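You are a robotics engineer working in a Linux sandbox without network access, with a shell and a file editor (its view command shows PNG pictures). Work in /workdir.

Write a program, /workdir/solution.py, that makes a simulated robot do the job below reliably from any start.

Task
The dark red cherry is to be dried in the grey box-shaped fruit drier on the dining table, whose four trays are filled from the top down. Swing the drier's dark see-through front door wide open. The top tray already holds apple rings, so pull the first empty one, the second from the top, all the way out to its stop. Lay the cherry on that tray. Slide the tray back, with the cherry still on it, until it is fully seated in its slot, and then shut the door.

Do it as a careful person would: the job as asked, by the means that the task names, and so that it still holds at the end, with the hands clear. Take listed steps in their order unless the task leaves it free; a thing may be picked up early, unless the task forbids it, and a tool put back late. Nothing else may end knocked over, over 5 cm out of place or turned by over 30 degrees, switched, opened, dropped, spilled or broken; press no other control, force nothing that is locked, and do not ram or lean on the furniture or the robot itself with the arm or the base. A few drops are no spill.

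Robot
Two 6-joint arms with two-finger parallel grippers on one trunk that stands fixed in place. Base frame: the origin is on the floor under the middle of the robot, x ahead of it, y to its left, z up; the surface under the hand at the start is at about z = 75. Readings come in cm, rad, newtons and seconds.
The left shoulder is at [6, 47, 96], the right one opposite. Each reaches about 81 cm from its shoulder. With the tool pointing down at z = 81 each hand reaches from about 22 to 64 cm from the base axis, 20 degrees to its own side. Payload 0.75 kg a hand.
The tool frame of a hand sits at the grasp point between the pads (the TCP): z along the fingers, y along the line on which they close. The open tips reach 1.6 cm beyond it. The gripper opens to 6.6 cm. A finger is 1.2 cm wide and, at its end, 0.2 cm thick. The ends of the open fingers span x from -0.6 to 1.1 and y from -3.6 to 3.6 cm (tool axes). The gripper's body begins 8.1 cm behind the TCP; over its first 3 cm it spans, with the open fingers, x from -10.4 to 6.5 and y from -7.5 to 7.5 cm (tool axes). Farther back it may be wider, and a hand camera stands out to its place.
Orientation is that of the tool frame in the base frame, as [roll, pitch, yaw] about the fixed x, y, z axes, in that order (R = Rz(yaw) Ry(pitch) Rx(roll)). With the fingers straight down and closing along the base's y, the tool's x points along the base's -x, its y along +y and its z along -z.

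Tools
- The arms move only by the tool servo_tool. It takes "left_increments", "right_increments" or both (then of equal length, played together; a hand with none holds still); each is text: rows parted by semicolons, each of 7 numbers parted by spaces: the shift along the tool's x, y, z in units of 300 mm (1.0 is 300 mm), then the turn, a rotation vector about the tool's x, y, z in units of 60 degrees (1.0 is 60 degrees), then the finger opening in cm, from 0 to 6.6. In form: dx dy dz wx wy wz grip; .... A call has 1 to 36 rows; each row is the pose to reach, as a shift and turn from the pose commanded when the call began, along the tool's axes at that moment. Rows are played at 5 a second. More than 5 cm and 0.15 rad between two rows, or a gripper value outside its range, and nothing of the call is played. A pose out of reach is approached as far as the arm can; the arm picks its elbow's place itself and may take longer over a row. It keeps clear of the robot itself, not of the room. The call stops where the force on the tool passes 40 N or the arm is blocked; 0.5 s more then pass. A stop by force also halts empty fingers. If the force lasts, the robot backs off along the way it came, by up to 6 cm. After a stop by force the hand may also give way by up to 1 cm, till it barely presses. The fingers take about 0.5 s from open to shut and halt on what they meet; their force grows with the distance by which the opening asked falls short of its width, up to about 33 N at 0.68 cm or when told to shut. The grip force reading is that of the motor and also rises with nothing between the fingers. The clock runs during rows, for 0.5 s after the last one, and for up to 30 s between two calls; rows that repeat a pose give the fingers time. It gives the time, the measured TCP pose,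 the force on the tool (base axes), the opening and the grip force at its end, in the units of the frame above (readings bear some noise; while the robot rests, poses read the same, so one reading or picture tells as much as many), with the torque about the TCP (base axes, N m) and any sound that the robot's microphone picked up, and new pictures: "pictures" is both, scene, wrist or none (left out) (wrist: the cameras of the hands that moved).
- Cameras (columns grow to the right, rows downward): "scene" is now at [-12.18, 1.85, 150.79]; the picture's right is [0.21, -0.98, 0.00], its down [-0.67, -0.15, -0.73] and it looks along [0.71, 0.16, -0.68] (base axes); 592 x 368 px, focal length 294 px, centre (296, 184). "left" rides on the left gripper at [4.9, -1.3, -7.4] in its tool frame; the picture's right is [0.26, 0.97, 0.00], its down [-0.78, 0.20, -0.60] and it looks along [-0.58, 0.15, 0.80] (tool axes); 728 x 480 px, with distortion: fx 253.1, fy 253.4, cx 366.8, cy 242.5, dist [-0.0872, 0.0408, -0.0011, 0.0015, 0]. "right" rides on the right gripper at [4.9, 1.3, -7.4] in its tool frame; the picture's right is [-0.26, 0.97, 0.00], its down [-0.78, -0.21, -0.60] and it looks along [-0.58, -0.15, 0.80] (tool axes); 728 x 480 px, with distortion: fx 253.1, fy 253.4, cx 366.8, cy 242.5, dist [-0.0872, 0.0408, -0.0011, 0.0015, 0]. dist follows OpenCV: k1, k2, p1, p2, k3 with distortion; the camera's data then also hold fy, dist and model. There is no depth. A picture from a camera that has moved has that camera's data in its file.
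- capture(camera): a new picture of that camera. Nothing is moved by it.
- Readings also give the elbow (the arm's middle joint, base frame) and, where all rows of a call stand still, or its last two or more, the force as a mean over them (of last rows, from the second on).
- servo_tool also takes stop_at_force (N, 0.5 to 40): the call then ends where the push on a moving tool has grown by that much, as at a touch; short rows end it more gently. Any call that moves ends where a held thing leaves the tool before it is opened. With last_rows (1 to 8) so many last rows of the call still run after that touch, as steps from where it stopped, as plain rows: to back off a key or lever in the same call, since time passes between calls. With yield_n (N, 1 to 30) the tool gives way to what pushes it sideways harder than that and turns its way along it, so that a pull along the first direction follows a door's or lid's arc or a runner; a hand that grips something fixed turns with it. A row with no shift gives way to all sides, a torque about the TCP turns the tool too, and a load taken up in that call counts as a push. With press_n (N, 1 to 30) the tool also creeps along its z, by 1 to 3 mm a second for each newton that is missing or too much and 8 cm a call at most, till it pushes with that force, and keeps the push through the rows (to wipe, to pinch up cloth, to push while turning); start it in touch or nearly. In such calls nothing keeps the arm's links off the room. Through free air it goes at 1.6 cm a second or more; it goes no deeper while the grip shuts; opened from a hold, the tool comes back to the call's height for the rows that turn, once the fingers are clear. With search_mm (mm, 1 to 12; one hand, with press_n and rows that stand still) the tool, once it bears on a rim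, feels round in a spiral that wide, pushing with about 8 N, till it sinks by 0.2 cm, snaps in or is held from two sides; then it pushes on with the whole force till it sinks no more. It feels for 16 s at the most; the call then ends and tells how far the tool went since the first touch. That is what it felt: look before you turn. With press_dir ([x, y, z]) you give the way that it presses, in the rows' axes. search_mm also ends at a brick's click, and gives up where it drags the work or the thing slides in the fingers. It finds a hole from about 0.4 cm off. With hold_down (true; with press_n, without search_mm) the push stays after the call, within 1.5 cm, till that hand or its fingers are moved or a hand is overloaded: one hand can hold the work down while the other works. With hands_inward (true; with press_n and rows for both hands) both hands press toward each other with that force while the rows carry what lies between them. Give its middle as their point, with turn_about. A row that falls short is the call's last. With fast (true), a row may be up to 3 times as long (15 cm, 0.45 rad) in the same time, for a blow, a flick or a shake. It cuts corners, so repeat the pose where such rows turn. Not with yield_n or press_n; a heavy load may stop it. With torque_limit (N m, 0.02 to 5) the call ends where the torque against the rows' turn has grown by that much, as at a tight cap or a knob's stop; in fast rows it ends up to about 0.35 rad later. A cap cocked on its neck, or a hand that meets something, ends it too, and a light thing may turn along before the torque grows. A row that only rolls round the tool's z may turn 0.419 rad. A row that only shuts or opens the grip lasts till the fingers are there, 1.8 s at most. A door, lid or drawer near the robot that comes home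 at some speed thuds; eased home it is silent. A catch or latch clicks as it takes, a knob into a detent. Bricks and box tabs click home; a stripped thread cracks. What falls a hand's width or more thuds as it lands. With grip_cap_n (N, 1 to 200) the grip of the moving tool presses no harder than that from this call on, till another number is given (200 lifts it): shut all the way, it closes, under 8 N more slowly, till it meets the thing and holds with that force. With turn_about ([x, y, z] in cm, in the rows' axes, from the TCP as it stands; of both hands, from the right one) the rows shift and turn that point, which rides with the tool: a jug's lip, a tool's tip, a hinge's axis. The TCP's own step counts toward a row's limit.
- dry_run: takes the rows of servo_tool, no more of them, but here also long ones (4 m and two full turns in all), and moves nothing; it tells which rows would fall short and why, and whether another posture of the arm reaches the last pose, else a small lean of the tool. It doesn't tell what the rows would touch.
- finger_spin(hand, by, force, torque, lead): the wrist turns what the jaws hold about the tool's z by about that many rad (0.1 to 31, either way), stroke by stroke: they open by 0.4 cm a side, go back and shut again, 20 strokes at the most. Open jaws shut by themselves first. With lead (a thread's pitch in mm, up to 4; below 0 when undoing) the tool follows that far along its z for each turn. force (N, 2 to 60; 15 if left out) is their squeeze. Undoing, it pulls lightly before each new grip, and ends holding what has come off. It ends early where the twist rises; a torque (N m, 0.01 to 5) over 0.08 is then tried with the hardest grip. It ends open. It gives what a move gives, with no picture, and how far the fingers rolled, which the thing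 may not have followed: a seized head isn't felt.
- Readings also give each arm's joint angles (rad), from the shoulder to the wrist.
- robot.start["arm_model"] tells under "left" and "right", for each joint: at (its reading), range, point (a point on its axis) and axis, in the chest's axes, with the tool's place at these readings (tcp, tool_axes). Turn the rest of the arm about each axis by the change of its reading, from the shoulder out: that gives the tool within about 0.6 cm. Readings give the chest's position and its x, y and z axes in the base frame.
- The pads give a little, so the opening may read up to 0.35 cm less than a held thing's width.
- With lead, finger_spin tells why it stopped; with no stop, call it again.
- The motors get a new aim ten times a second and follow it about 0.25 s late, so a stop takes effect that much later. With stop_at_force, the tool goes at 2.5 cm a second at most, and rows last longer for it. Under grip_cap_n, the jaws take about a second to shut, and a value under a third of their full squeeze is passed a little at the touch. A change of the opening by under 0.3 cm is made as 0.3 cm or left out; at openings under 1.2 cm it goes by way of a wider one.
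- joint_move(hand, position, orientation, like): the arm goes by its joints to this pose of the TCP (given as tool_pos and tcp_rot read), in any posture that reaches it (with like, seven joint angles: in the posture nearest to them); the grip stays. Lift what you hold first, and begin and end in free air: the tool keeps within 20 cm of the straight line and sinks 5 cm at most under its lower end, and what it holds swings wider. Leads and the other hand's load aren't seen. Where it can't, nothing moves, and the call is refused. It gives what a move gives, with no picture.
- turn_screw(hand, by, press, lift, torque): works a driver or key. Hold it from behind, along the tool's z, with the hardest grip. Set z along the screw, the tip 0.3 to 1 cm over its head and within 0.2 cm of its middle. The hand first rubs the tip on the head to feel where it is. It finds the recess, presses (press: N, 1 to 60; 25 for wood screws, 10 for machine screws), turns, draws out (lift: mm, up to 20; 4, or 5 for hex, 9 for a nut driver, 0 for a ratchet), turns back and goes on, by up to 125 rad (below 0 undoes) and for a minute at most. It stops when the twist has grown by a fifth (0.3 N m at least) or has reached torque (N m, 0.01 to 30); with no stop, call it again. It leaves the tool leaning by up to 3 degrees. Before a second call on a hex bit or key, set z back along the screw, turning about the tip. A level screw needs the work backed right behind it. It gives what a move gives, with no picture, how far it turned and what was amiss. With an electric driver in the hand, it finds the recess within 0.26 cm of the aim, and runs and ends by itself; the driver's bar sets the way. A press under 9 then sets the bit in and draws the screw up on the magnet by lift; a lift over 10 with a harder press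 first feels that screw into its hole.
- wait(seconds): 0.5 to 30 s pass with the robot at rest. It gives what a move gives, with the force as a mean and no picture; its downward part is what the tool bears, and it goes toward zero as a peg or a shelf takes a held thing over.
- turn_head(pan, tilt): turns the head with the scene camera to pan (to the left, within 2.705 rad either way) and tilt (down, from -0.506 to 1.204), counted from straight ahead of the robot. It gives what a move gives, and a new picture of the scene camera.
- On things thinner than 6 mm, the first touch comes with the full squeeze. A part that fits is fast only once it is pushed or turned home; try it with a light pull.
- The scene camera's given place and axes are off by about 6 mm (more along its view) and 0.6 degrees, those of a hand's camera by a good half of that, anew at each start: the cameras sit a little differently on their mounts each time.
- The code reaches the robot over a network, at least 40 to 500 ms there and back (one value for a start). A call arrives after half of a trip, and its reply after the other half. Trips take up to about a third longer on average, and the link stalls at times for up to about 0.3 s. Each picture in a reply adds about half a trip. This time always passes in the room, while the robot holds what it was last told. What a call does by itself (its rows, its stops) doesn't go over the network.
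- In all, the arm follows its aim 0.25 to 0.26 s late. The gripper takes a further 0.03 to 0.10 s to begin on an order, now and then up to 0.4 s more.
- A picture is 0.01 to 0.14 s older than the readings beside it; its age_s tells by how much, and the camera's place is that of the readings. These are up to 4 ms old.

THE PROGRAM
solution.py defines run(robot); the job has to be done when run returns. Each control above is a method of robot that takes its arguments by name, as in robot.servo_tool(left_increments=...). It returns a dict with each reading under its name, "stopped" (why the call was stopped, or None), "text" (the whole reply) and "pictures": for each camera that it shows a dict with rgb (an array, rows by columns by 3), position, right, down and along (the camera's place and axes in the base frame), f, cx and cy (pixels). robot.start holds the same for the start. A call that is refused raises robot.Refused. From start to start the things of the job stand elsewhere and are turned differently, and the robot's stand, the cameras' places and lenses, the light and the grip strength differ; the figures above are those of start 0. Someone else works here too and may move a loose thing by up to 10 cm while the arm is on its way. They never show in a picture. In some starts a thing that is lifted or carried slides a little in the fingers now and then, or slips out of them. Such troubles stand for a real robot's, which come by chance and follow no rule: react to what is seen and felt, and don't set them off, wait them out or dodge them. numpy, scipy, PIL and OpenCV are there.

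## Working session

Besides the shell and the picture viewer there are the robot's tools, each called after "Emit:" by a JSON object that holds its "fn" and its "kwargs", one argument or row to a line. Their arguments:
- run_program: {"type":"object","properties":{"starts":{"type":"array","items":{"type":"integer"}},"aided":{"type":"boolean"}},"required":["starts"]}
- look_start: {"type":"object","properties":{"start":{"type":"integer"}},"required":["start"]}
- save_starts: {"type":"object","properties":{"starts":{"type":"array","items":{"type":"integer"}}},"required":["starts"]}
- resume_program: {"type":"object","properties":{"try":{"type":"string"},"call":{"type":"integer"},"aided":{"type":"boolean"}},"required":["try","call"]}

Start 0 reads:
time: 0.0
left_tool_pos: [32.78, 71.74, 106.71]
left_tcp_rot: [-3.115, -0.03, -3.14]
left_ft_force: [-1.0, -0.2, 0.0]
left_ft_torque: [0.02, -0.04, -0.03]
left_finger_gap: 6.59
left_grasp_force: 0.1
left_joint angles: [-0.745, 0.044, 0.0, 1.496, -0.002, 1.642, -0.745]
left_elbow: [11.31, 51.88, 125.7]
right_tool_pos: [26.27, -12.28, 108.03]
right_tcp_rot: [-3.133, -0.005, -3.14]
right_ft_force: [0.2, -0.1, -0.4]
right_ft_torque: [0.03, 0.01, -0.01]
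right_finger_gap: 6.59
right_grasp_force: 0.0
right_joint angles: [1.042, 0.159, 0.0, 1.302, 0.0, 1.693, 1.04]
right_elbow: [11.29, -37.8, 124.69]
chest position: [0.0, 0.01, 95.99]
chest axes: [[1.0, 0.0, 0.0], [0.0, 1.0, 0.0], [0.0, 0.0, 1.0]]
head pan, tilt: [0.215, 0.75]
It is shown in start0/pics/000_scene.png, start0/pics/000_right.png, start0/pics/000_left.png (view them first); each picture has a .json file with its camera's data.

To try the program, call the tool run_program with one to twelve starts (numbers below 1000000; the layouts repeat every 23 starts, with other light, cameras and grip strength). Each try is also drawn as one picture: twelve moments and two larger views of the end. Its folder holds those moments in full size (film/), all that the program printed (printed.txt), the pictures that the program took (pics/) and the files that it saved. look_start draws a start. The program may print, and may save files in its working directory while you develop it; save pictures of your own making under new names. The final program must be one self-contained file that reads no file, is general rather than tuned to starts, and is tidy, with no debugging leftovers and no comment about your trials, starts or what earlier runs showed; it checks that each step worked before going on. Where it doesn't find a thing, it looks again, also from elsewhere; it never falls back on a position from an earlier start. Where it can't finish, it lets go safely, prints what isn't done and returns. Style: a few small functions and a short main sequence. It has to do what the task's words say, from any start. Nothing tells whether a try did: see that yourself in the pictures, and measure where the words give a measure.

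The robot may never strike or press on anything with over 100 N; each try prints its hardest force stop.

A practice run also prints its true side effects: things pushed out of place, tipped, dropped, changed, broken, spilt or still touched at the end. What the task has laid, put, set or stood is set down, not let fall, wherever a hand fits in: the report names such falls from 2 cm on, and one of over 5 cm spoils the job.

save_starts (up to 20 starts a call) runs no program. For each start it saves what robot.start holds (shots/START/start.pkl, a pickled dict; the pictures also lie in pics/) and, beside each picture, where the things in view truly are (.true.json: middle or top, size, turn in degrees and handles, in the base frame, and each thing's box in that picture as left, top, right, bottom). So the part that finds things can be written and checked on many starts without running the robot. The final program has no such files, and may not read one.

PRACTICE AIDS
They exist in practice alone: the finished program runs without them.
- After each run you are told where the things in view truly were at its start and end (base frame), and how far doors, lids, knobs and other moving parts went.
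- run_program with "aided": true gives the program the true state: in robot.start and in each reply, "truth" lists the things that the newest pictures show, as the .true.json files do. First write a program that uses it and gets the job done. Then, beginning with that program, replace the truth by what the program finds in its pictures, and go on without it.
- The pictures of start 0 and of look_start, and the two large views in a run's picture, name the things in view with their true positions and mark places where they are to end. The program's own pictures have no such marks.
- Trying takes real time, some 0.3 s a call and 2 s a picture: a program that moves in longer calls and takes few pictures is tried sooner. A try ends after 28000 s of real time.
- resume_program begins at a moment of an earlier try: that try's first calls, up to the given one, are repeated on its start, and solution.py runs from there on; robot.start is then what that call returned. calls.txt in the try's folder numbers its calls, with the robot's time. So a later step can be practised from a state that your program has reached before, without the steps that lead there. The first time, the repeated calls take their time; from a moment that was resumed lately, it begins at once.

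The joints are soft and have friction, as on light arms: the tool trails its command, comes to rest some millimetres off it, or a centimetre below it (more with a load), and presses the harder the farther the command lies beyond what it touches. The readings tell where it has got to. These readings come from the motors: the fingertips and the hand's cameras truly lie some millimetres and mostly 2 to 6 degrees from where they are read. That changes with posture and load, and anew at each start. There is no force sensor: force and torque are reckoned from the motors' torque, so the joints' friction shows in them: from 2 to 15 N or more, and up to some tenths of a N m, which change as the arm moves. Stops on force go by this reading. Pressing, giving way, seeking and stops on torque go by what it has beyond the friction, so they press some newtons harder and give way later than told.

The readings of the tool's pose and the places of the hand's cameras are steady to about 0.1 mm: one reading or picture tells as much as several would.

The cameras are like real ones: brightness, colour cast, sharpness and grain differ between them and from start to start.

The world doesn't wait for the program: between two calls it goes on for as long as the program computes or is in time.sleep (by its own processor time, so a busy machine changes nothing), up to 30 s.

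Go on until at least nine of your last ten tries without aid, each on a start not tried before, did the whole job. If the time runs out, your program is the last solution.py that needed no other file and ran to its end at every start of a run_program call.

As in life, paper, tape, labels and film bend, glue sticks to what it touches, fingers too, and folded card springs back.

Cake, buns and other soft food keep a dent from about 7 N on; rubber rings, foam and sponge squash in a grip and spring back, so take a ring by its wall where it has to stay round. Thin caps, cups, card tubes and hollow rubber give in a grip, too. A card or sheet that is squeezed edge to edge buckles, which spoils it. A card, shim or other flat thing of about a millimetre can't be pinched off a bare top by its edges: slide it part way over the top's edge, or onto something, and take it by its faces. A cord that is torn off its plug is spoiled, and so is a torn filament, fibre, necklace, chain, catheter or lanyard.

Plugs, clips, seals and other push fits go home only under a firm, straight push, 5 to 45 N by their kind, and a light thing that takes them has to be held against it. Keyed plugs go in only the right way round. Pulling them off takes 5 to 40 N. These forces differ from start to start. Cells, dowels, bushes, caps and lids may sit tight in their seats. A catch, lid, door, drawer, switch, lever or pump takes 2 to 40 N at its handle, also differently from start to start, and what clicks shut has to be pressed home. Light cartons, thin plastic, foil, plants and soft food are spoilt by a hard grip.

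```bash
cd /workdir; ls -laR . | head -50; cat start0/pics/*.json; nproc; free -g; python3 -c "import sys, numpy, scipy, cv2, PIL; print(sys.version, numpy.__version__, scipy.__version__, cv2.__version__, PIL.__version__)"; pip list 2>/dev/null
```

```text
.:
total 16
drwxr-xr-x  4 agent agent 4096 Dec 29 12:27 .
drwxr-xr-x 22 root  root  4096 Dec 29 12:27 ..
drwxr-xr-x  2 agent agent 4096 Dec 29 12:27 pics
drwxr-xr-x  3 agent agent 4096 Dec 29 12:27 start0

./pics:
total 8
drwxr-xr-x 2 agent agent 4096 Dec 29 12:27 .
drwxr-xr-x 4 agent agent 4096 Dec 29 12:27 ..

./start0:
total 12
drwxr-xr-x 3 agent agent 4096 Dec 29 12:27 .
drwxr-xr-x 4 agent agent 4096 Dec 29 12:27 ..
drwxr-xr-x 2 agent agent 4096 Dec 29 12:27 pics

./start0/pics:
total 1252
drwxr-xr-x 2 agent agent   4096 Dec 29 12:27 .
drwxr-xr-x 3 agent agent   4096 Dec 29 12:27 ..
-rw-r--r-- 1 agent agent    276 Jan  1  1970 000_left.json
-rw-r--r-- 1 agent agent 470193 Jan  1  1970 000_left.png
-rw-r--r-- 1 agent agent    273 Jan  1  1970 000_right.json
-rw-r--r-- 1 agent agent 487158 Jan  1  1970 000_right.png
-rw-r--r-- 1 agent agent    196 Jan  1  1970 000_scene.json
-rw-r--r-- 1 agent agent 301358 Jan  1  1970 000_scene.png
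{"position": [28.14, 70.76, 114.48], "right": [-0.2572, 0.9662, -0.0159], "down": [0.7927, 0.2203, 0.5685], "along": [0.5528, 0.1336, -0.8225], "f": 253.1, "cx": 366.8, "cy": 242.5, "fy": 253.4, "dist": [-0.0872, 0.0408, -0.0011, 0.0015, 0], "model": "radial", "age_s": 0.055}{"position": [21.45, -10.9, 115.44], "right": [0.2551, 0.9669, -0.009], "down": [0.7788, -0.1999, 0.5945], "along": [0.573, -0.1587, -0.804], "f": 253.1, "cx": 366.8, "cy": 242.5, "fy": 253.4, "dist": [-0.0872, 0.0408, -0.0011, 0.0015, 0], "model": "radial", "age_s": 0.04}{"position": [-12.18, 1.85, 150.79], "right": [0.2129, -0.9771, 0.0], "down": [-0.6663, -0.1451, -0.7314], "along": [0.7147, 0.1557, -0.6819], "f": 294.3, "cx": 296.0, "cy": 184.0, "age_s": 0.039}2
               total        used        free      shared  buff/cache   available
Mem:               3           0           3           0           0           3
Swap:              0           0           0
3.13.15 (main, Aug  5 2026, 12:25:43) [GCC 15.3.0] 2.3.5 1.16.1 4.12.0 12.3.0
```

View /workdir/start0/pics/000_scene.png

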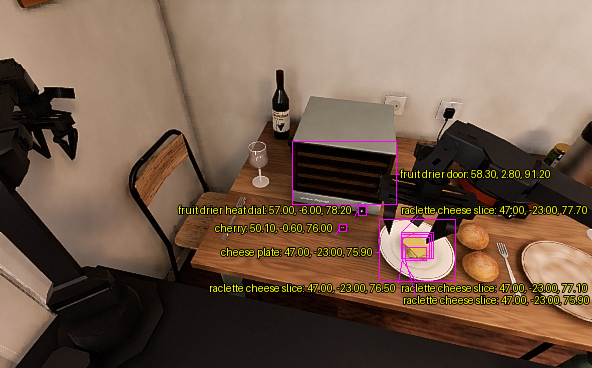

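View /workdir/start0/pics/000_right.png

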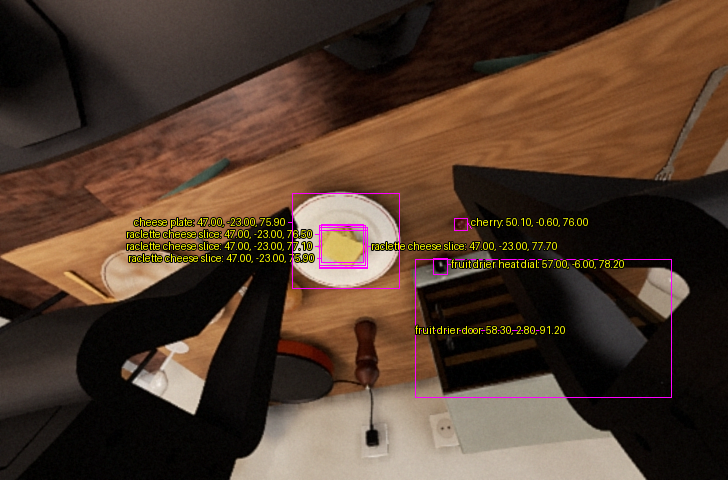

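View /workdir/start0/pics/000_left.png

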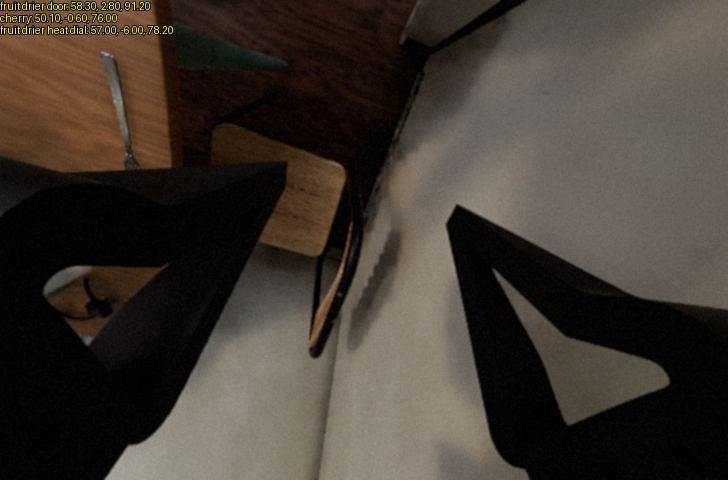

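Emit:
{"fn": "save_starts", "kwargs": {
  "starts": [0,1,2,3,4,5,6,7,8,9,10,11,12,13,14,15,16,17,18,19]
}}

```text
shots/0: start.pkl, pics/000_scene.true.json, pics/000_right.true.json, pics/000_left.true.json
shots/1: start.pkl, pics/000_scene.true.json, pics/000_right.true.json, pics/000_left.true.json
shots/2: start.pkl, pics/000_scene.true.json, pics/000_right.true.json, pics/000_left.true.json
shots/3: start.pkl, pics/000_scene.true.json, pics/000_right.true.json, pics/000_left.true.json
shots/4: start.pkl, pics/000_scene.true.json, pics/000_right.true.json, pics/000_left.true.json
shots/5: start.pkl, pics/000_scene.true.json, pics/000_right.true.json, pics/000_left.true.json
shots/6: start.pkl, pics/000_scene.true.json, pics/000_right.true.json, pics/000_left.true.json
shots/7: start.pkl, pics/000_scene.true.json, pics/000_right.true.json, pics/000_left.true.json
shots/8: start.pkl, pics/000_scene.true.json, pics/000_right.true.json, pics/000_left.true.json
shots/9: start.pkl, pics/000_scene.true.json, pics/000_right.true.json, pics/000_left.true.json
shots/10: start.pkl, pics/000_scene.true.json, pics/000_right.true.json, pics/000_left.true.json
shots/11: start.pkl, pics/000_scene.true.json, pics/000_right.true.json, pics/000_left.true.json
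shots/12: start.pkl, pics/000_scene.true.json, pics/000_right.true.json, pics/000_left.true.json
shots/13: start.pkl, pics/000_scene.true.json, pics/000_right.true.json, pics/000_left.true.json
shots/14: start.pkl, pics/000_scene.true.json, pics/000_right.true.json, pics/000_left.true.json
shots/15: start.pkl, pics/000_scene.true.json, pics/000_right.true.json, pics/000_left.true.json
shots/16: start.pkl, pics/000_scene.true.json, pics/000_right.true.json, pics/000_left.true.json
shots/17: start.pkl, pics/000_scene.true.json, pics/000_right.true.json, pics/000_left.true.json
shots/18: start.pkl, pics/000_scene.true.json, pics/000_right.true.json, pics/000_left.true.json
shots/19: start.pkl, pics/000_scene.true.json, pics/000_right.true.json, pics/000_left.true.json
```

Emit:
{"fn": "save_starts", "kwargs": {
  "starts": [20,21,22]
}}

```text
shots/20: start.pkl, pics/000_scene.true.json, pics/000_right.true.json, pics/000_left.true.json
shots/21: start.pkl, pics/000_scene.true.json, pics/000_right.true.json, pics/000_left.true.json
shots/22: start.pkl, pics/000_scene.true.json, pics/000_right.true.json, pics/000_left.true.json
```

```bash
cd /workdir; ls -R shots/0; cat shots/0/pics/000_scene.true.json; echo; python3 -c "
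import pickle
s=pickle.load(open('shots/0/start.pkl','rb'))
for k,v in s.items():
    if k=='pictures':
        for c,p in v.items(): print(c,{a:(b.shape if hasattr(b,'shape') and b.ndim>1 else b) for a,b in p.items()})
    else: print(k,':',v)
"
```

```text
shots/0:
pics
start.pkl

shots/0/pics:
000_left.json
000_left.png
000_left.true.json
000_right.json
000_right.png
000_right.true.json
000_scene.json
000_scene.png
000_scene.true.json
{"time_s": 0.0, "things": [{"name": "fruit drier door", "centre": [58.3, 2.8, 91.2], "handles": [[55.7, -9.0, 91.5]], "moves": "turns", "axis": [0.0, 0.0, -1.0], "pivot": [58.1, 17.9, 85.0], "now": 0.2, "shut_open": [0.0, 110.0], "box": [292, 141, 396, 204]}, {"name": "cherry", "centre": [50.1, -0.6, 76.0], "size": [2.2, 2.2, 2.0], "yaw": 108.0, "tilt": 0, "foot_top_z": [75.0, 77.0], "box": [339, 224, 346, 231]}, {"name": "raclette cheese slice", "centre": [47.0, -23.0, 77.7], "size": [6.0, 7.0, 0.6], "yaw": -48.0, "tilt": 0, "foot_top_z": [77.4, 78.0], "box": [401, 232, 433, 258]}, {"name": "raclette cheese slice", "centre": [47.0, -23.0, 77.1], "size": [6.0, 7.0, 0.6], "yaw": -62.0, "tilt": 0, "foot_top_z": [76.8, 77.4], "box": [401, 234, 431, 258]}, {"name": "raclette cheese slice", "centre": [47.0, -23.0, 76.5], "size": [6.0, 7.0, 0.6], "yaw": -76.0, "tilt": 0, "foot_top_z": [76.2, 76.8], "box": [402, 237, 429, 258]}, {"name": "raclette cheese slice", "centre": [47.0, -23.0, 75.9], "size": [6.0, 7.0, 0.6], "yaw": -90.0, "tilt": 0, "foot_top_z": [75.6, 76.2], "box": [405, 247, 426, 260]}, {"name": "cheese plate", "centre": [47.0, -23.0, 75.9], "size": [22.0, 22.0, 1.8], "yaw": -90.0, "tilt": 0, "foot_top_z": [75.0, 76.8], "box": [379, 219, 455, 281]}, {"name": "fruit drier heat dial", "centre": [57.0, -6.0, 78.2], "handles": [[56.8,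 -6.0, 78.2]], "moves": "turns", "axis": [1.0, 0.0, 0.0], "pivot": [58.0, -6.0, 78.2], "now": 0.0, "shut_open": [0.0, 200.0], "box": [358, 206, 366, 215]}]}
stopped : None
text : time: 0.0
left_tool_pos: [32.78, 71.74, 106.71]
left_tcp_rot: [-3.115, -0.03, -3.14]
left_ft_force: [-1.0, -0.2, 0.0]
left_ft_torque: [0.02, -0.04, -0.03]
left_finger_gap: 6.59
left_grasp_force: 0.1
left_joint angles: [-0.745, 0.044, 0.0, 1.496, -0.002, 1.642, -0.745]
left_elbow: [11.31, 51.88, 125.7]
right_tool_pos: [26.27, -12.28, 108.03]
right_tcp_rot: [-3.133, -0.005, -3.14]
right_ft_force: [0.2, -0.1, -0.4]
right_ft_torque: [0.03, 0.01, -0.01]
right_finger_gap: 6.59
right_grasp_force: 0.0
right_joint angles: [1.042, 0.159, 0.0, 1.302, 0.0, 1.693, 1.04]
right_elbow: [11.29, -37.8, 124.69]
chest position: [0.0, 0.01, 95.99]
chest axes: [[1.0, 0.0, 0.0], [0.0, 1.0, 0.0], [0.0, 0.0, 1.0]]
head pan, tilt: [0.215, 0.75]
time : 0.0
left_tool_pos : [32.78, 71.74, 106.71]
left_tcp_rot : [-3.115, -0.03, -3.14]
left_ft_force : [-1.0, -0.2, 0.0]
left_ft_torque : [0.02, -0.04, -0.03]
left_finger_gap : 6.59
left_grasp_force : 0.1
left_joint angles : [-0.745, 0.044, 0.0, 1.496, -0.002, 1.642, -0.745]
left_elbow : [11.31, 51.88, 125.7]
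right_tool_pos : [26.27, -12.28, 108.03]
right_tcp_rot : [-3.133, -0.005, -3.14]
right_ft_force : [0.2, -0.1, -0.4]
right_ft_torque : [0.03, 0.01, -0.01]
right_finger_gap : 6.59
right_grasp_force : 0.0
right_joint angles : [1.042, 0.159, 0.0, 1.302, 0.0, 1.693, 1.04]
right_elbow : [11.29, -37.8, 124.69]
chest position : [0.0, 0.01, 95.99]
chest axes : [[1.0, 0.0, 0.0], [0.0, 1.0, 0.0], [0.0, 0.0, 1.0]]
head pan, tilt : [0.215, 0.75]
scene {'position': array([-12.18,   1.85, 150.79]), 'right': array([ 0.2129, -0.9771,  0.    ]), 'down': array([-0.6663, -0.1451, -0.7314]), 'along': array([ 0.7147,  0.1557, -0.6819]), 'f': 294.3, 'cx': 296.0, 'cy': 184.0, 'age_s': 0.039, 'rgb': (368, 592, 3)}
right {'position': array([ 21.45, -10.9 , 115.44]), 'right': array([ 0.2551,  0.9669, -0.009 ]), 'down': array([ 0.7788, -0.1999,  0.5945]), 'along': array([ 0.573 , -0.1587, -0.804 ]), 'f': 253.1, 'cx': 366.8, 'cy': 242.5, 'fy': 253.4, 'dist': array([-0.0872,  0.0408, -0.0011,  0.0015,  0.    ]), 'model': 'radial', 'age_s': 0.04, 'rgb': (480, 728, 3)}
left {'position': array([ 28.14,  70.76, 114.48]), 'right': array([-0.2572,  0.9662, -0.0159]), 'down': array([0.7927, 0.2203, 0.5685]), 'along': array([ 0.5528,  0.1336, -0.8225]), 'f': 253.1, 'cx': 366.8, 'cy': 242.5, 'fy': 253.4, 'dist': array([-0.0872,  0.0408, -0.0011,  0.0015,  0.    ]), 'model': 'radial', 'age_s': 0.055, 'rgb': (480, 728, 3)}
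arm_model : {'left': {'at': [-0.7456, 0.04398, 0.0, 1.49487, -0.00157, 1.64218, -0.74526], 'range': [[-3.05433, 3.05433], [-1.81514, 1.22173], [0.0, 0.0], [0.03491, 3.10669], [-3.05433, 3.05433], [-1.8326, 2.19911], [-3.05433, 3.05433]], 'point': [[6.0, 47.0, -4.8], [6.0, 47.0, 0.0], [6.0, 47.0, 0.0], [11.34, 51.93, 29.71], [26.03, 65.49, 30.35], [33.37, 72.27, 30.66], [33.05, 72.0, 20.2]], 'axis': [[0.0, 0.0, -1.0], [-0.6784, 0.7347, 0.0], [0.0, 0.0, 0.0], [-0.6784, 0.7347, 0.0], [-0.7343, -0.6781, -0.0319], [-0.6784, 0.7347, 0.0017], [0.0302, 0.0256, 0.9992]], 'slides': [False, False, False, False, False, False, False], 'tcp': [32.78, 71.76, 10.71], 'tool_axes': [[-0.9996, -0.0009, 0.0294], [-0.0016, 0.9997, -0.0256], [-0.0294, -0.0256, -0.9992]]}, 'right': {'at': [1.04266, 0.15848, 0.0, 1.30132, 0.0, 1.69297, 1.04039], 'range': [[-3.05433, 3.05433], [-1.81514, 1.22173], [0.0, 0.0], [0.03491, 3.10669], [-3.05433, 3.05433], [-1.8326, 2.19911], [-3.05433, 3.05433]], 'point': [[6.0, -47.0, -4.81], [6.0, -47.0, 0.0], [6.0, -47.0, 0.0], [11.35, -37.83, 28.69], [21.36, -20.66, 30.9], [26.37, -12.08, 32.01], [26.31, -12.18, 21.54]], 'axis': [[0.0, 0.0, 1.0], [-0.8638, 0.5039, 0.0], [0.0, 0.0, 0.0], [-0.8638, 0.5039, 0.0], [0.5008, 0.8584, 0.1109], [-0.8638, 0.5039, 0.0001], [-0.0057, -0.0095, -0.9999]], 'slides': [False, False, False, False, False, False, False], 'tcp': [26.27, -12.27, 12.04], 'tool_axes': [[-1.0, -0.0014, 0.0049], [-0.0015, 1.0, -0.0095], [-0.0049, -0.0095, -0.9999]]}}
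```

```bash
cd /workdir; mkdir -p dev; cat > dev/summ.py <<'E'
import json,pickle,numpy as np
from PIL import Image, ImageDraw
for i in range(23):
    s=pickle.load(open(f'shots/{i}/start.pkl','rb'))
    th={}
    for c in ['scene','right','left']:
        for t in json.load(open(f'shots/{i}/pics/000_{c}.true.json'))['things']:
            th.setdefault(t['name'],t)
    d=th.get('fruit drier door'); c=th.get('cherry')
    p=np.array(d['pivot']); ce=np.array(d['centre']); h=np.array(d['handles'][0])
    u=(ce-p)[:2]; 
    print(i,'piv',d['pivot'],'cen',d['centre'],'h',d['handles'],'ax',d['axis'][2],'now',d['now'],d['shut_open'],'ang %.1f'%np.degrees(np.arctan2(u[0],-u[1]*np.sign(-u[1]))),'w %.1f'%(2*np.hypot(*u)),'| cherry',c and c['centre'],c and c['size'])
    print('     ',s['left_tool_pos'],s['right_tool_pos'],s['head pan, tilt'],[(k,v['centre']) for k,v in th.items() if k not in('cherry','fruit drier door')])
ims=[Image.open(f'shots/{i}/pics/000_scene.png') for i in range(23)]
for k in range(4):
    M=Image.new('RGB',(592*2,368*3))
    for j,im in enumerate(ims[k*6:k*6+6]):
        M.paste(im,(592*(j%2),368*(j//2))); ImageDraw.Draw(M).text((592*(j%2)+5,368*(j//2)+5),str(k*6+j),fill='yellow')
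    M.save(f'dev/m{k}.png')
E
python3 dev/summ.py
```

```text
0 piv [58.1, 17.9, 85.0] cen [58.3, 2.8, 91.2] h [[55.7, -9.0, 91.5]] ax -1.0 now 0.2 [0.0, 110.0] ang 0.8 w 30.2 | cherry [50.1, -0.6, 76.0] [2.2, 2.2, 2.0]
      [32.78, 71.74, 106.71] [26.27, -12.28, 108.03] [0.215, 0.75] [('raclette cheese slice', [47.0, -23.0, 77.7]), ('cheese plate', [47.0, -23.0, 75.9]), ('fruit drier heat dial', [57.0, -6.0, 78.2])]
1 piv [53.1, 12.9, 85.0] cen [53.3, -2.2, 91.2] h [[50.7, -14.0, 91.5]] ax -1.0 now 0.2 [0.0, 110.0] ang 0.8 w 30.2 | cherry [31.1, -8.4, 76.0] [2.2, 2.2, 2.0]
      [27.75, 8.48, 107.95] [26.02, -12.87, 107.98] [-0.265, 0.82] [('raclette cheese slice', [42.0, -28.0, 77.7]), ('cheese plate', [42.0, -28.0, 75.9]), ('fruit drier heat dial', [51.9, -11.0, 78.2]), ('fork', [42.0, 30.5, 75.1]), ('wine glass', [61.0, 27.0, 83.2])]
2 piv [58.1, 17.9, 85.0] cen [58.3, 2.8, 91.2] h [[55.7, -9.0, 91.5]] ax -1.0 now 0.2 [0.0, 110.0] ang 0.8 w 30.2 | cherry [41.6, 0.5, 76.0] [2.2, 2.2, 2.0]
      [26.83, 11.16, 108.04] [26.46, -11.78, 108.01] [0.035, 0.862] [('raclette cheese slice', [47.0, -23.0, 77.7]), ('cheese plate', [47.0, -23.0, 75.9]), ('fruit drier heat dial', [56.9, -6.0, 78.2])]
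3 piv [63.1, 22.9, 85.0] cen [63.3, 7.8, 91.2] h [[60.7, -4.0, 91.5]] ax -1.0 now 0.2 [0.0, 110.0] ang 0.8 w 30.2 | cherry [36.7, -10.8, 76.0] [2.2, 2.2, 2.0]
      [26.45, 11.95, 108.08] [27.77, -8.34, 107.97] [-0.094, 0.84] [('raclette cheese slice', [52.0, -18.0, 77.7]), ('cheese plate', [52.0, -18.0, 75.9])]
4 piv [58.1, 12.9, 85.0] cen [58.3, -2.2, 91.2] h [[55.7, -14.0, 91.5]] ax -1.0 now 0.2 [0.0, 110.0] ang 0.8 w 30.2 | cherry None None
      [27.7, 8.75, 107.91] [34.71, -23.4, 108.0] [-0.178, 0.803] [('raclette cheese slice', [47.0, -28.0, 77.7]), ('cheese plate', [47.0, -28.0, 75.9]), ('bread roll', [44.0, -45.5, 77.3]), ('fruit drier heat dial', [57.0, -11.0, 78.2]), ('pepper mill head', [73.0, -32.0, 88.3]), ('fork', [47.0, 30.5, 75.1])]
5 piv [53.1, 22.9, 85.0] cen [53.3, 7.8, 91.2] h [[50.7, -4.0, 91.5]] ax -1.0 now 0.2 [0.0, 110.0] ang 0.8 w 30.2 | cherry [38.4, -2.2, 76.0] [2.2, 2.2, 2.0]
      [30.61, 73.9, 106.75] [27.93, -7.78, 107.94] [0.274, 0.824] [('raclette cheese slice', [42.0, -18.0, 77.7]), ('cheese plate', [42.0, -18.0, 75.9]), ('fruit drier heat dial', [51.9, -1.0, 78.2]), ('bread roll', [39.0, -35.5, 77.3])]
6 piv [53.1, 12.9, 85.0] cen [53.3, -2.2, 91.2] h [[50.7, -14.0, 91.5]] ax -1.0 now 0.2 [0.0, 110.0] ang 0.8 w 30.2 | cherry [25.9, -9.6, 76.0] [2.2, 2.2, 2.0]
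      [36.04, 67.75, 106.33] [34.2, -24.1, 108.05] [0.072, 0.768] [('raclette cheese slice', [42.0, -28.0, 77.7]), ('cheese plate', [42.0, -28.0, 75.9]), ('fruit drier heat dial', [52.0, -11.0, 78.2]), ('bread roll', [39.0, -45.5, 77.3]), ('pepper mill head', [68.0, -32.0, 88.3]), ('pepper mill', [68.0, -32.0, 80.6])]
7 piv [58.1, 17.9, 85.0] cen [58.3, 2.8, 91.2] h [[55.7, -9.0, 91.5]] ax -1.0 now 0.2 [0.0, 110.0] ang 0.8 w 30.2 | cherry [37.3, 3.0, 76.0] [2.2, 2.2, 2.0]
      [26.21, 12.44, 108.06] [31.37, -16.55, 110.16] [-0.232, 0.724] [('raclette cheese slice', [47.0, -23.0, 77.7]), ('cheese plate', [47.0, -23.0, 75.9]), ('fruit drier heat dial', [56.9, -6.0, 78.2]), ('bread roll', [44.0, -40.5, 77.3])]
8 piv [53.1, 12.9, 85.0] cen [53.3, -2.2, 91.2] h [[50.7, -14.0, 91.5]] ax -1.0 now 0.2 [0.0, 110.0] ang 0.8 w 30.2 | cherry [30.8, -10.8, 76.0] [2.2, 2.2, 2.0]
      [28.2, 6.87, 107.9] [40.33, -30.4, 108.13] [-0.209, 0.745] [('raclette cheese slice', [42.0, -28.0, 77.7]), ('cheese plate', [42.0, -28.0, 75.9]), ('pepper mill head', [68.0, -32.0, 88.3]), ('bread roll', [39.0, -45.5, 77.3]), ('fruit drier heat dial', [51.9, -11.0, 78.2]), ('pepper mill', [68.0, -32.0, 80.6]), ('fork', [41.0, -54.5, 75.1]), ('wine glass', [61.0, 27.0, 83.2])]
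9 piv [53.1, 12.9, 85.0] cen [53.3, -2.2, 91.2] h [[50.7, -14.0, 91.5]] ax -1.0 now 0.2 [0.0, 110.0] ang 0.8 w 30.2 | cherry [25.3, -15.7, 76.0] [2.2, 2.2, 2.0]
      [36.41, 67.06, 106.46] [34.12, -24.23, 108.08] [0.25, 0.826] [('raclette cheese slice', [42.0, -28.0, 77.7]), ('cheese plate', [42.0, -28.0, 75.9]), ('fruit drier heat dial', [52.0, -11.0, 78.2]), ('bread roll', [39.0, -45.5, 77.3]), ('pepper mill head', [68.0, -32.0, 88.3]), ('pepper mill', [68.0, -32.0, 80.6])]
10 piv [58.1, 17.9, 85.0] cen [58.3, 2.8, 91.2] h [[55.7, -9.0, 91.5]] ax -1.0 now 0.2 [0.0, 110.0] ang 0.8 w 30.2 | cherry [41.5, 2.3, 76.0] [2.2, 2.2, 2.0]
      [26.43, 12.07, 108.03] [27.26, -9.95, 111.45] [-0.225, 0.688] [('raclette cheese slice', [47.0, -23.0, 77.7]), ('cheese plate', [47.0, -23.0, 75.9]), ('fruit drier heat dial', [56.9, -6.0, 78.2])]
11 piv [58.1, 17.9, 85.0] cen [58.3, 2.8, 91.2] h [[55.7, -9.0, 91.5]] ax -1.0 now 0.2 [0.0, 110.0] ang 0.8 w 30.2 | cherry [30.2, -7.3, 76.0] [2.2, 2.2, 2.0]
      [26.62, 11.6, 111.68] [27.2, -9.99, 107.97] [0.093, 0.853] [('raclette cheese slice', [47.0, -23.0, 77.7]), ('cheese plate', [47.0, -23.0, 75.9]), ('fruit drier heat dial', [56.9, -6.0, 78.2])]
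12 piv [58.1, 17.9, 85.0] cen [58.3, 2.8, 91.2] h [[55.7, -9.0, 91.5]] ax -1.0 now 0.2 [0.0, 110.0] ang 0.8 w 30.2 | cherry None None
      [26.97, 10.7, 112.27] [30.9, -17.31, 108.1] [-0.222, 0.829] [('raclette cheese slice', [47.0, -23.0, 77.7]), ('cheese plate', [47.0, -23.0, 75.9]), ('bread roll', [44.0, -40.5, 77.3]), ('fruit drier heat dial', [57.0, -6.0, 78.2])]
13 piv [53.1, 22.9, 85.0] cen [53.3, 7.8, 91.2] h [[50.7, -4.0, 91.5]] ax -1.0 now 0.2 [0.0, 110.0] ang 0.8 w 30.2 | cherry [27.5, -10.0, 76.0] [2.2, 2.2, 2.0]
      [26.54, 11.75, 108.04] [26.9, -10.76, 108.0] [-0.195, 0.869] [('raclette cheese slice', [42.0, -18.0, 77.7]), ('cheese plate', [42.0, -18.0, 75.9]), ('fruit drier heat dial', [51.9, -1.0, 78.2]), ('bread roll', [39.0, -35.5, 77.3])]
14 piv [53.1, 22.9, 85.0] cen [53.3, 7.8, 91.2] h [[50.7, -4.0, 91.5]] ax -1.0 now 0.2 [0.0, 110.0] ang 0.8 w 30.2 | cherry [28.7, -3.0, 76.0] [2.2, 2.2, 2.0]
      [30.43, 18.17, 108.05] [27.14, -10.32, 108.04] [-0.093, 0.752] [('raclette cheese slice', [42.0, -18.0, 77.7]), ('cheese plate', [42.0, -18.0, 75.9]), ('fruit drier heat dial', [51.9, -1.0, 78.2]), ('bread roll', [39.0, -35.5, 77.3]), ('fork', [42.0, 40.5, 75.1]), ('wine glass', [61.0, 37.0, 83.2])]
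15 piv [58.1, 17.9, 85.0] cen [58.3, 2.8, 91.2] h [[55.7, -9.0, 91.5]] ax -1.0 now 0.2 [0.0, 110.0] ang 0.8 w 30.2 | cherry [35.3, 1.8, 76.0] [2.2, 2.2, 2.0]
      [31.44, 16.33, 111.42] [27.13, -10.35, 107.96] [0.375, 0.798] [('raclette cheese slice', [47.0, -23.0, 77.7]), ('cheese plate', [47.0, -23.0, 75.9]), ('fruit drier heat dial', [56.9, -6.0, 78.2]), ('fork', [47.0, 35.5, 75.1])]
16 piv [53.1, 12.9, 85.0] cen [53.3, -2.2, 91.2] h [[50.7, -14.0, 91.5]] ax -1.0 now 0.2 [0.0, 110.0] ang 0.8 w 30.2 | cherry [42.9, -3.2, 76.0] [2.2, 2.2, 2.0]
      [28.35, 6.47, 107.92] [31.04, -17.07, 110.1] [-0.141, 0.817] [('raclette cheese slice', [42.0, -28.0, 77.7]), ('cheese plate', [42.0, -28.0, 75.9]), ('fruit drier heat dial', [51.9, -11.0, 78.2]), ('fork', [42.0, 30.5, 75.1]), ('bread roll', [39.0, -45.5, 77.3])]
17 piv [58.1, 17.9, 85.0] cen [58.3, 2.8, 91.2] h [[55.7, -9.0, 91.5]] ax -1.0 now 0.2 [0.0, 110.0] ang 0.8 w 30.2 | cherry [34.8, -7.9, 76.0] [2.2, 2.2, 2.0]
      [27.44, 9.57, 108.0] [27.03, -10.47, 107.99] [-0.075, 0.646] [('raclette cheese slice', [47.0, -23.0, 77.7]), ('cheese plate', [47.0, -23.0, 75.9]), ('fruit drier heat dial', [57.0, -6.0, 78.2])]
18 piv [53.1, 22.9, 85.0] cen [53.3, 7.8, 91.2] h [[50.7, -4.0, 91.5]] ax -1.0 now 0.2 [0.0, 110.0] ang 0.8 w 30.2 | cherry [46.3, 2.8, 76.0] [2.2, 2.2, 2.0]
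      [34.54, 23.71, 108.12] [27.52, -9.17, 107.95] [0.258, 0.944] [('raclette cheese slice', [42.0, -18.0, 77.7]), ('cheese plate', [42.0, -18.0, 75.9]), ('wine glass', [61.0, 37.0, 83.2]), ('fork', [42.0, 40.5, 75.1]), ('fruit drier heat dial', [51.9, -1.0, 78.2]), ('bread roll', [39.0, -35.5, 77.3]), ('fruit drier', [68.0, 8.0, 88.1])]
19 piv [58.1, 17.9, 85.0] cen [58.3, 2.8, 91.2] h [[55.7, -9.0, 91.5]] ax -1.0 now 0.2 [0.0, 110.0] ang 0.8 w 30.2 | cherry [37.8, -2.8, 76.0] [2.2, 2.2, 2.0]
      [27.05, 10.54, 107.96] [30.97, -17.28, 111.19] [0.003, 0.906] [('raclette cheese slice', [47.0, -23.0, 77.7]), ('cheese plate', [47.0, -23.0, 75.9]), ('fruit drier heat dial', [56.9, -6.0, 78.2]), ('bread roll', [44.0, -40.5, 77.3])]
20 piv [53.1, 22.9, 85.0] cen [53.3, 7.8, 91.2] h [[50.7, -4.0, 91.5]] ax -1.0 now 0.2 [0.0, 110.0] ang 0.8 w 30.2 | cherry [24.0, 0.0, 76.0] [2.2, 2.2, 2.0]
      [35.14, 22.78, 108.05] [27.85, -8.03, 108.0] [-0.089, 0.759] [('raclette cheese slice', [42.0, -18.0, 77.7]), ('cheese plate', [42.0, -18.0, 75.9]), ('wine glass', [61.0, 37.0, 83.2]), ('fork', [42.0, 40.5, 75.1]), ('fruit drier heat dial', [51.9, -1.0, 78.2]), ('bread roll', [39.0, -35.5, 77.3]), ('fruit drier', [68.0, 8.0, 88.1])]
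21 piv [53.1, 12.9, 85.0] cen [53.3, -2.2, 91.2] h [[50.7, -14.0, 91.5]] ax -1.0 now 0.2 [0.0, 110.0] ang 0.8 w 30.2 | cherry [40.0, -7.2, 76.0] [2.2, 2.2, 2.0]
      [27.25, 9.98, 107.96] [34.17, -24.2, 108.03] [0.213, 0.735] [('raclette cheese slice', [42.0, -28.0, 77.7]), ('cheese plate', [42.0, -28.0, 75.9]), ('fruit drier heat dial', [52.0, -11.0, 78.2]), ('bread roll', [39.0, -45.5, 77.3]), ('pepper mill head', [68.0, -32.0, 88.3]), ('fork', [42.0, 30.5, 75.1]), ('pepper mill', [68.0, -32.0, 80.6]), ('wine glass', [61.0, 27.0, 83.2])]
22 piv [53.1, 12.9, 85.0] cen [53.3, -2.2, 91.2] h [[50.7, -14.0, 91.5]] ax -1.0 now 0.2 [0.0, 110.0] ang 0.8 w 30.2 | cherry [25.1, -14.2, 76.0] [2.2, 2.2, 2.0]
      [36.41, 67.21, 106.84] [34.94, -23.03, 108.11] [0.009, 0.805] [('raclette cheese slice', [42.0, -28.0, 77.7]), ('cheese plate', [42.0, -28.0, 75.9]), ('fruit drier heat dial', [52.0, -11.0, 78.2]), ('bread roll', [39.0, -45.5, 77.3]), ('pepper mill head', [68.0, -32.0, 88.3]), ('pepper mill', [68.0, -32.0, 80.6])]
```

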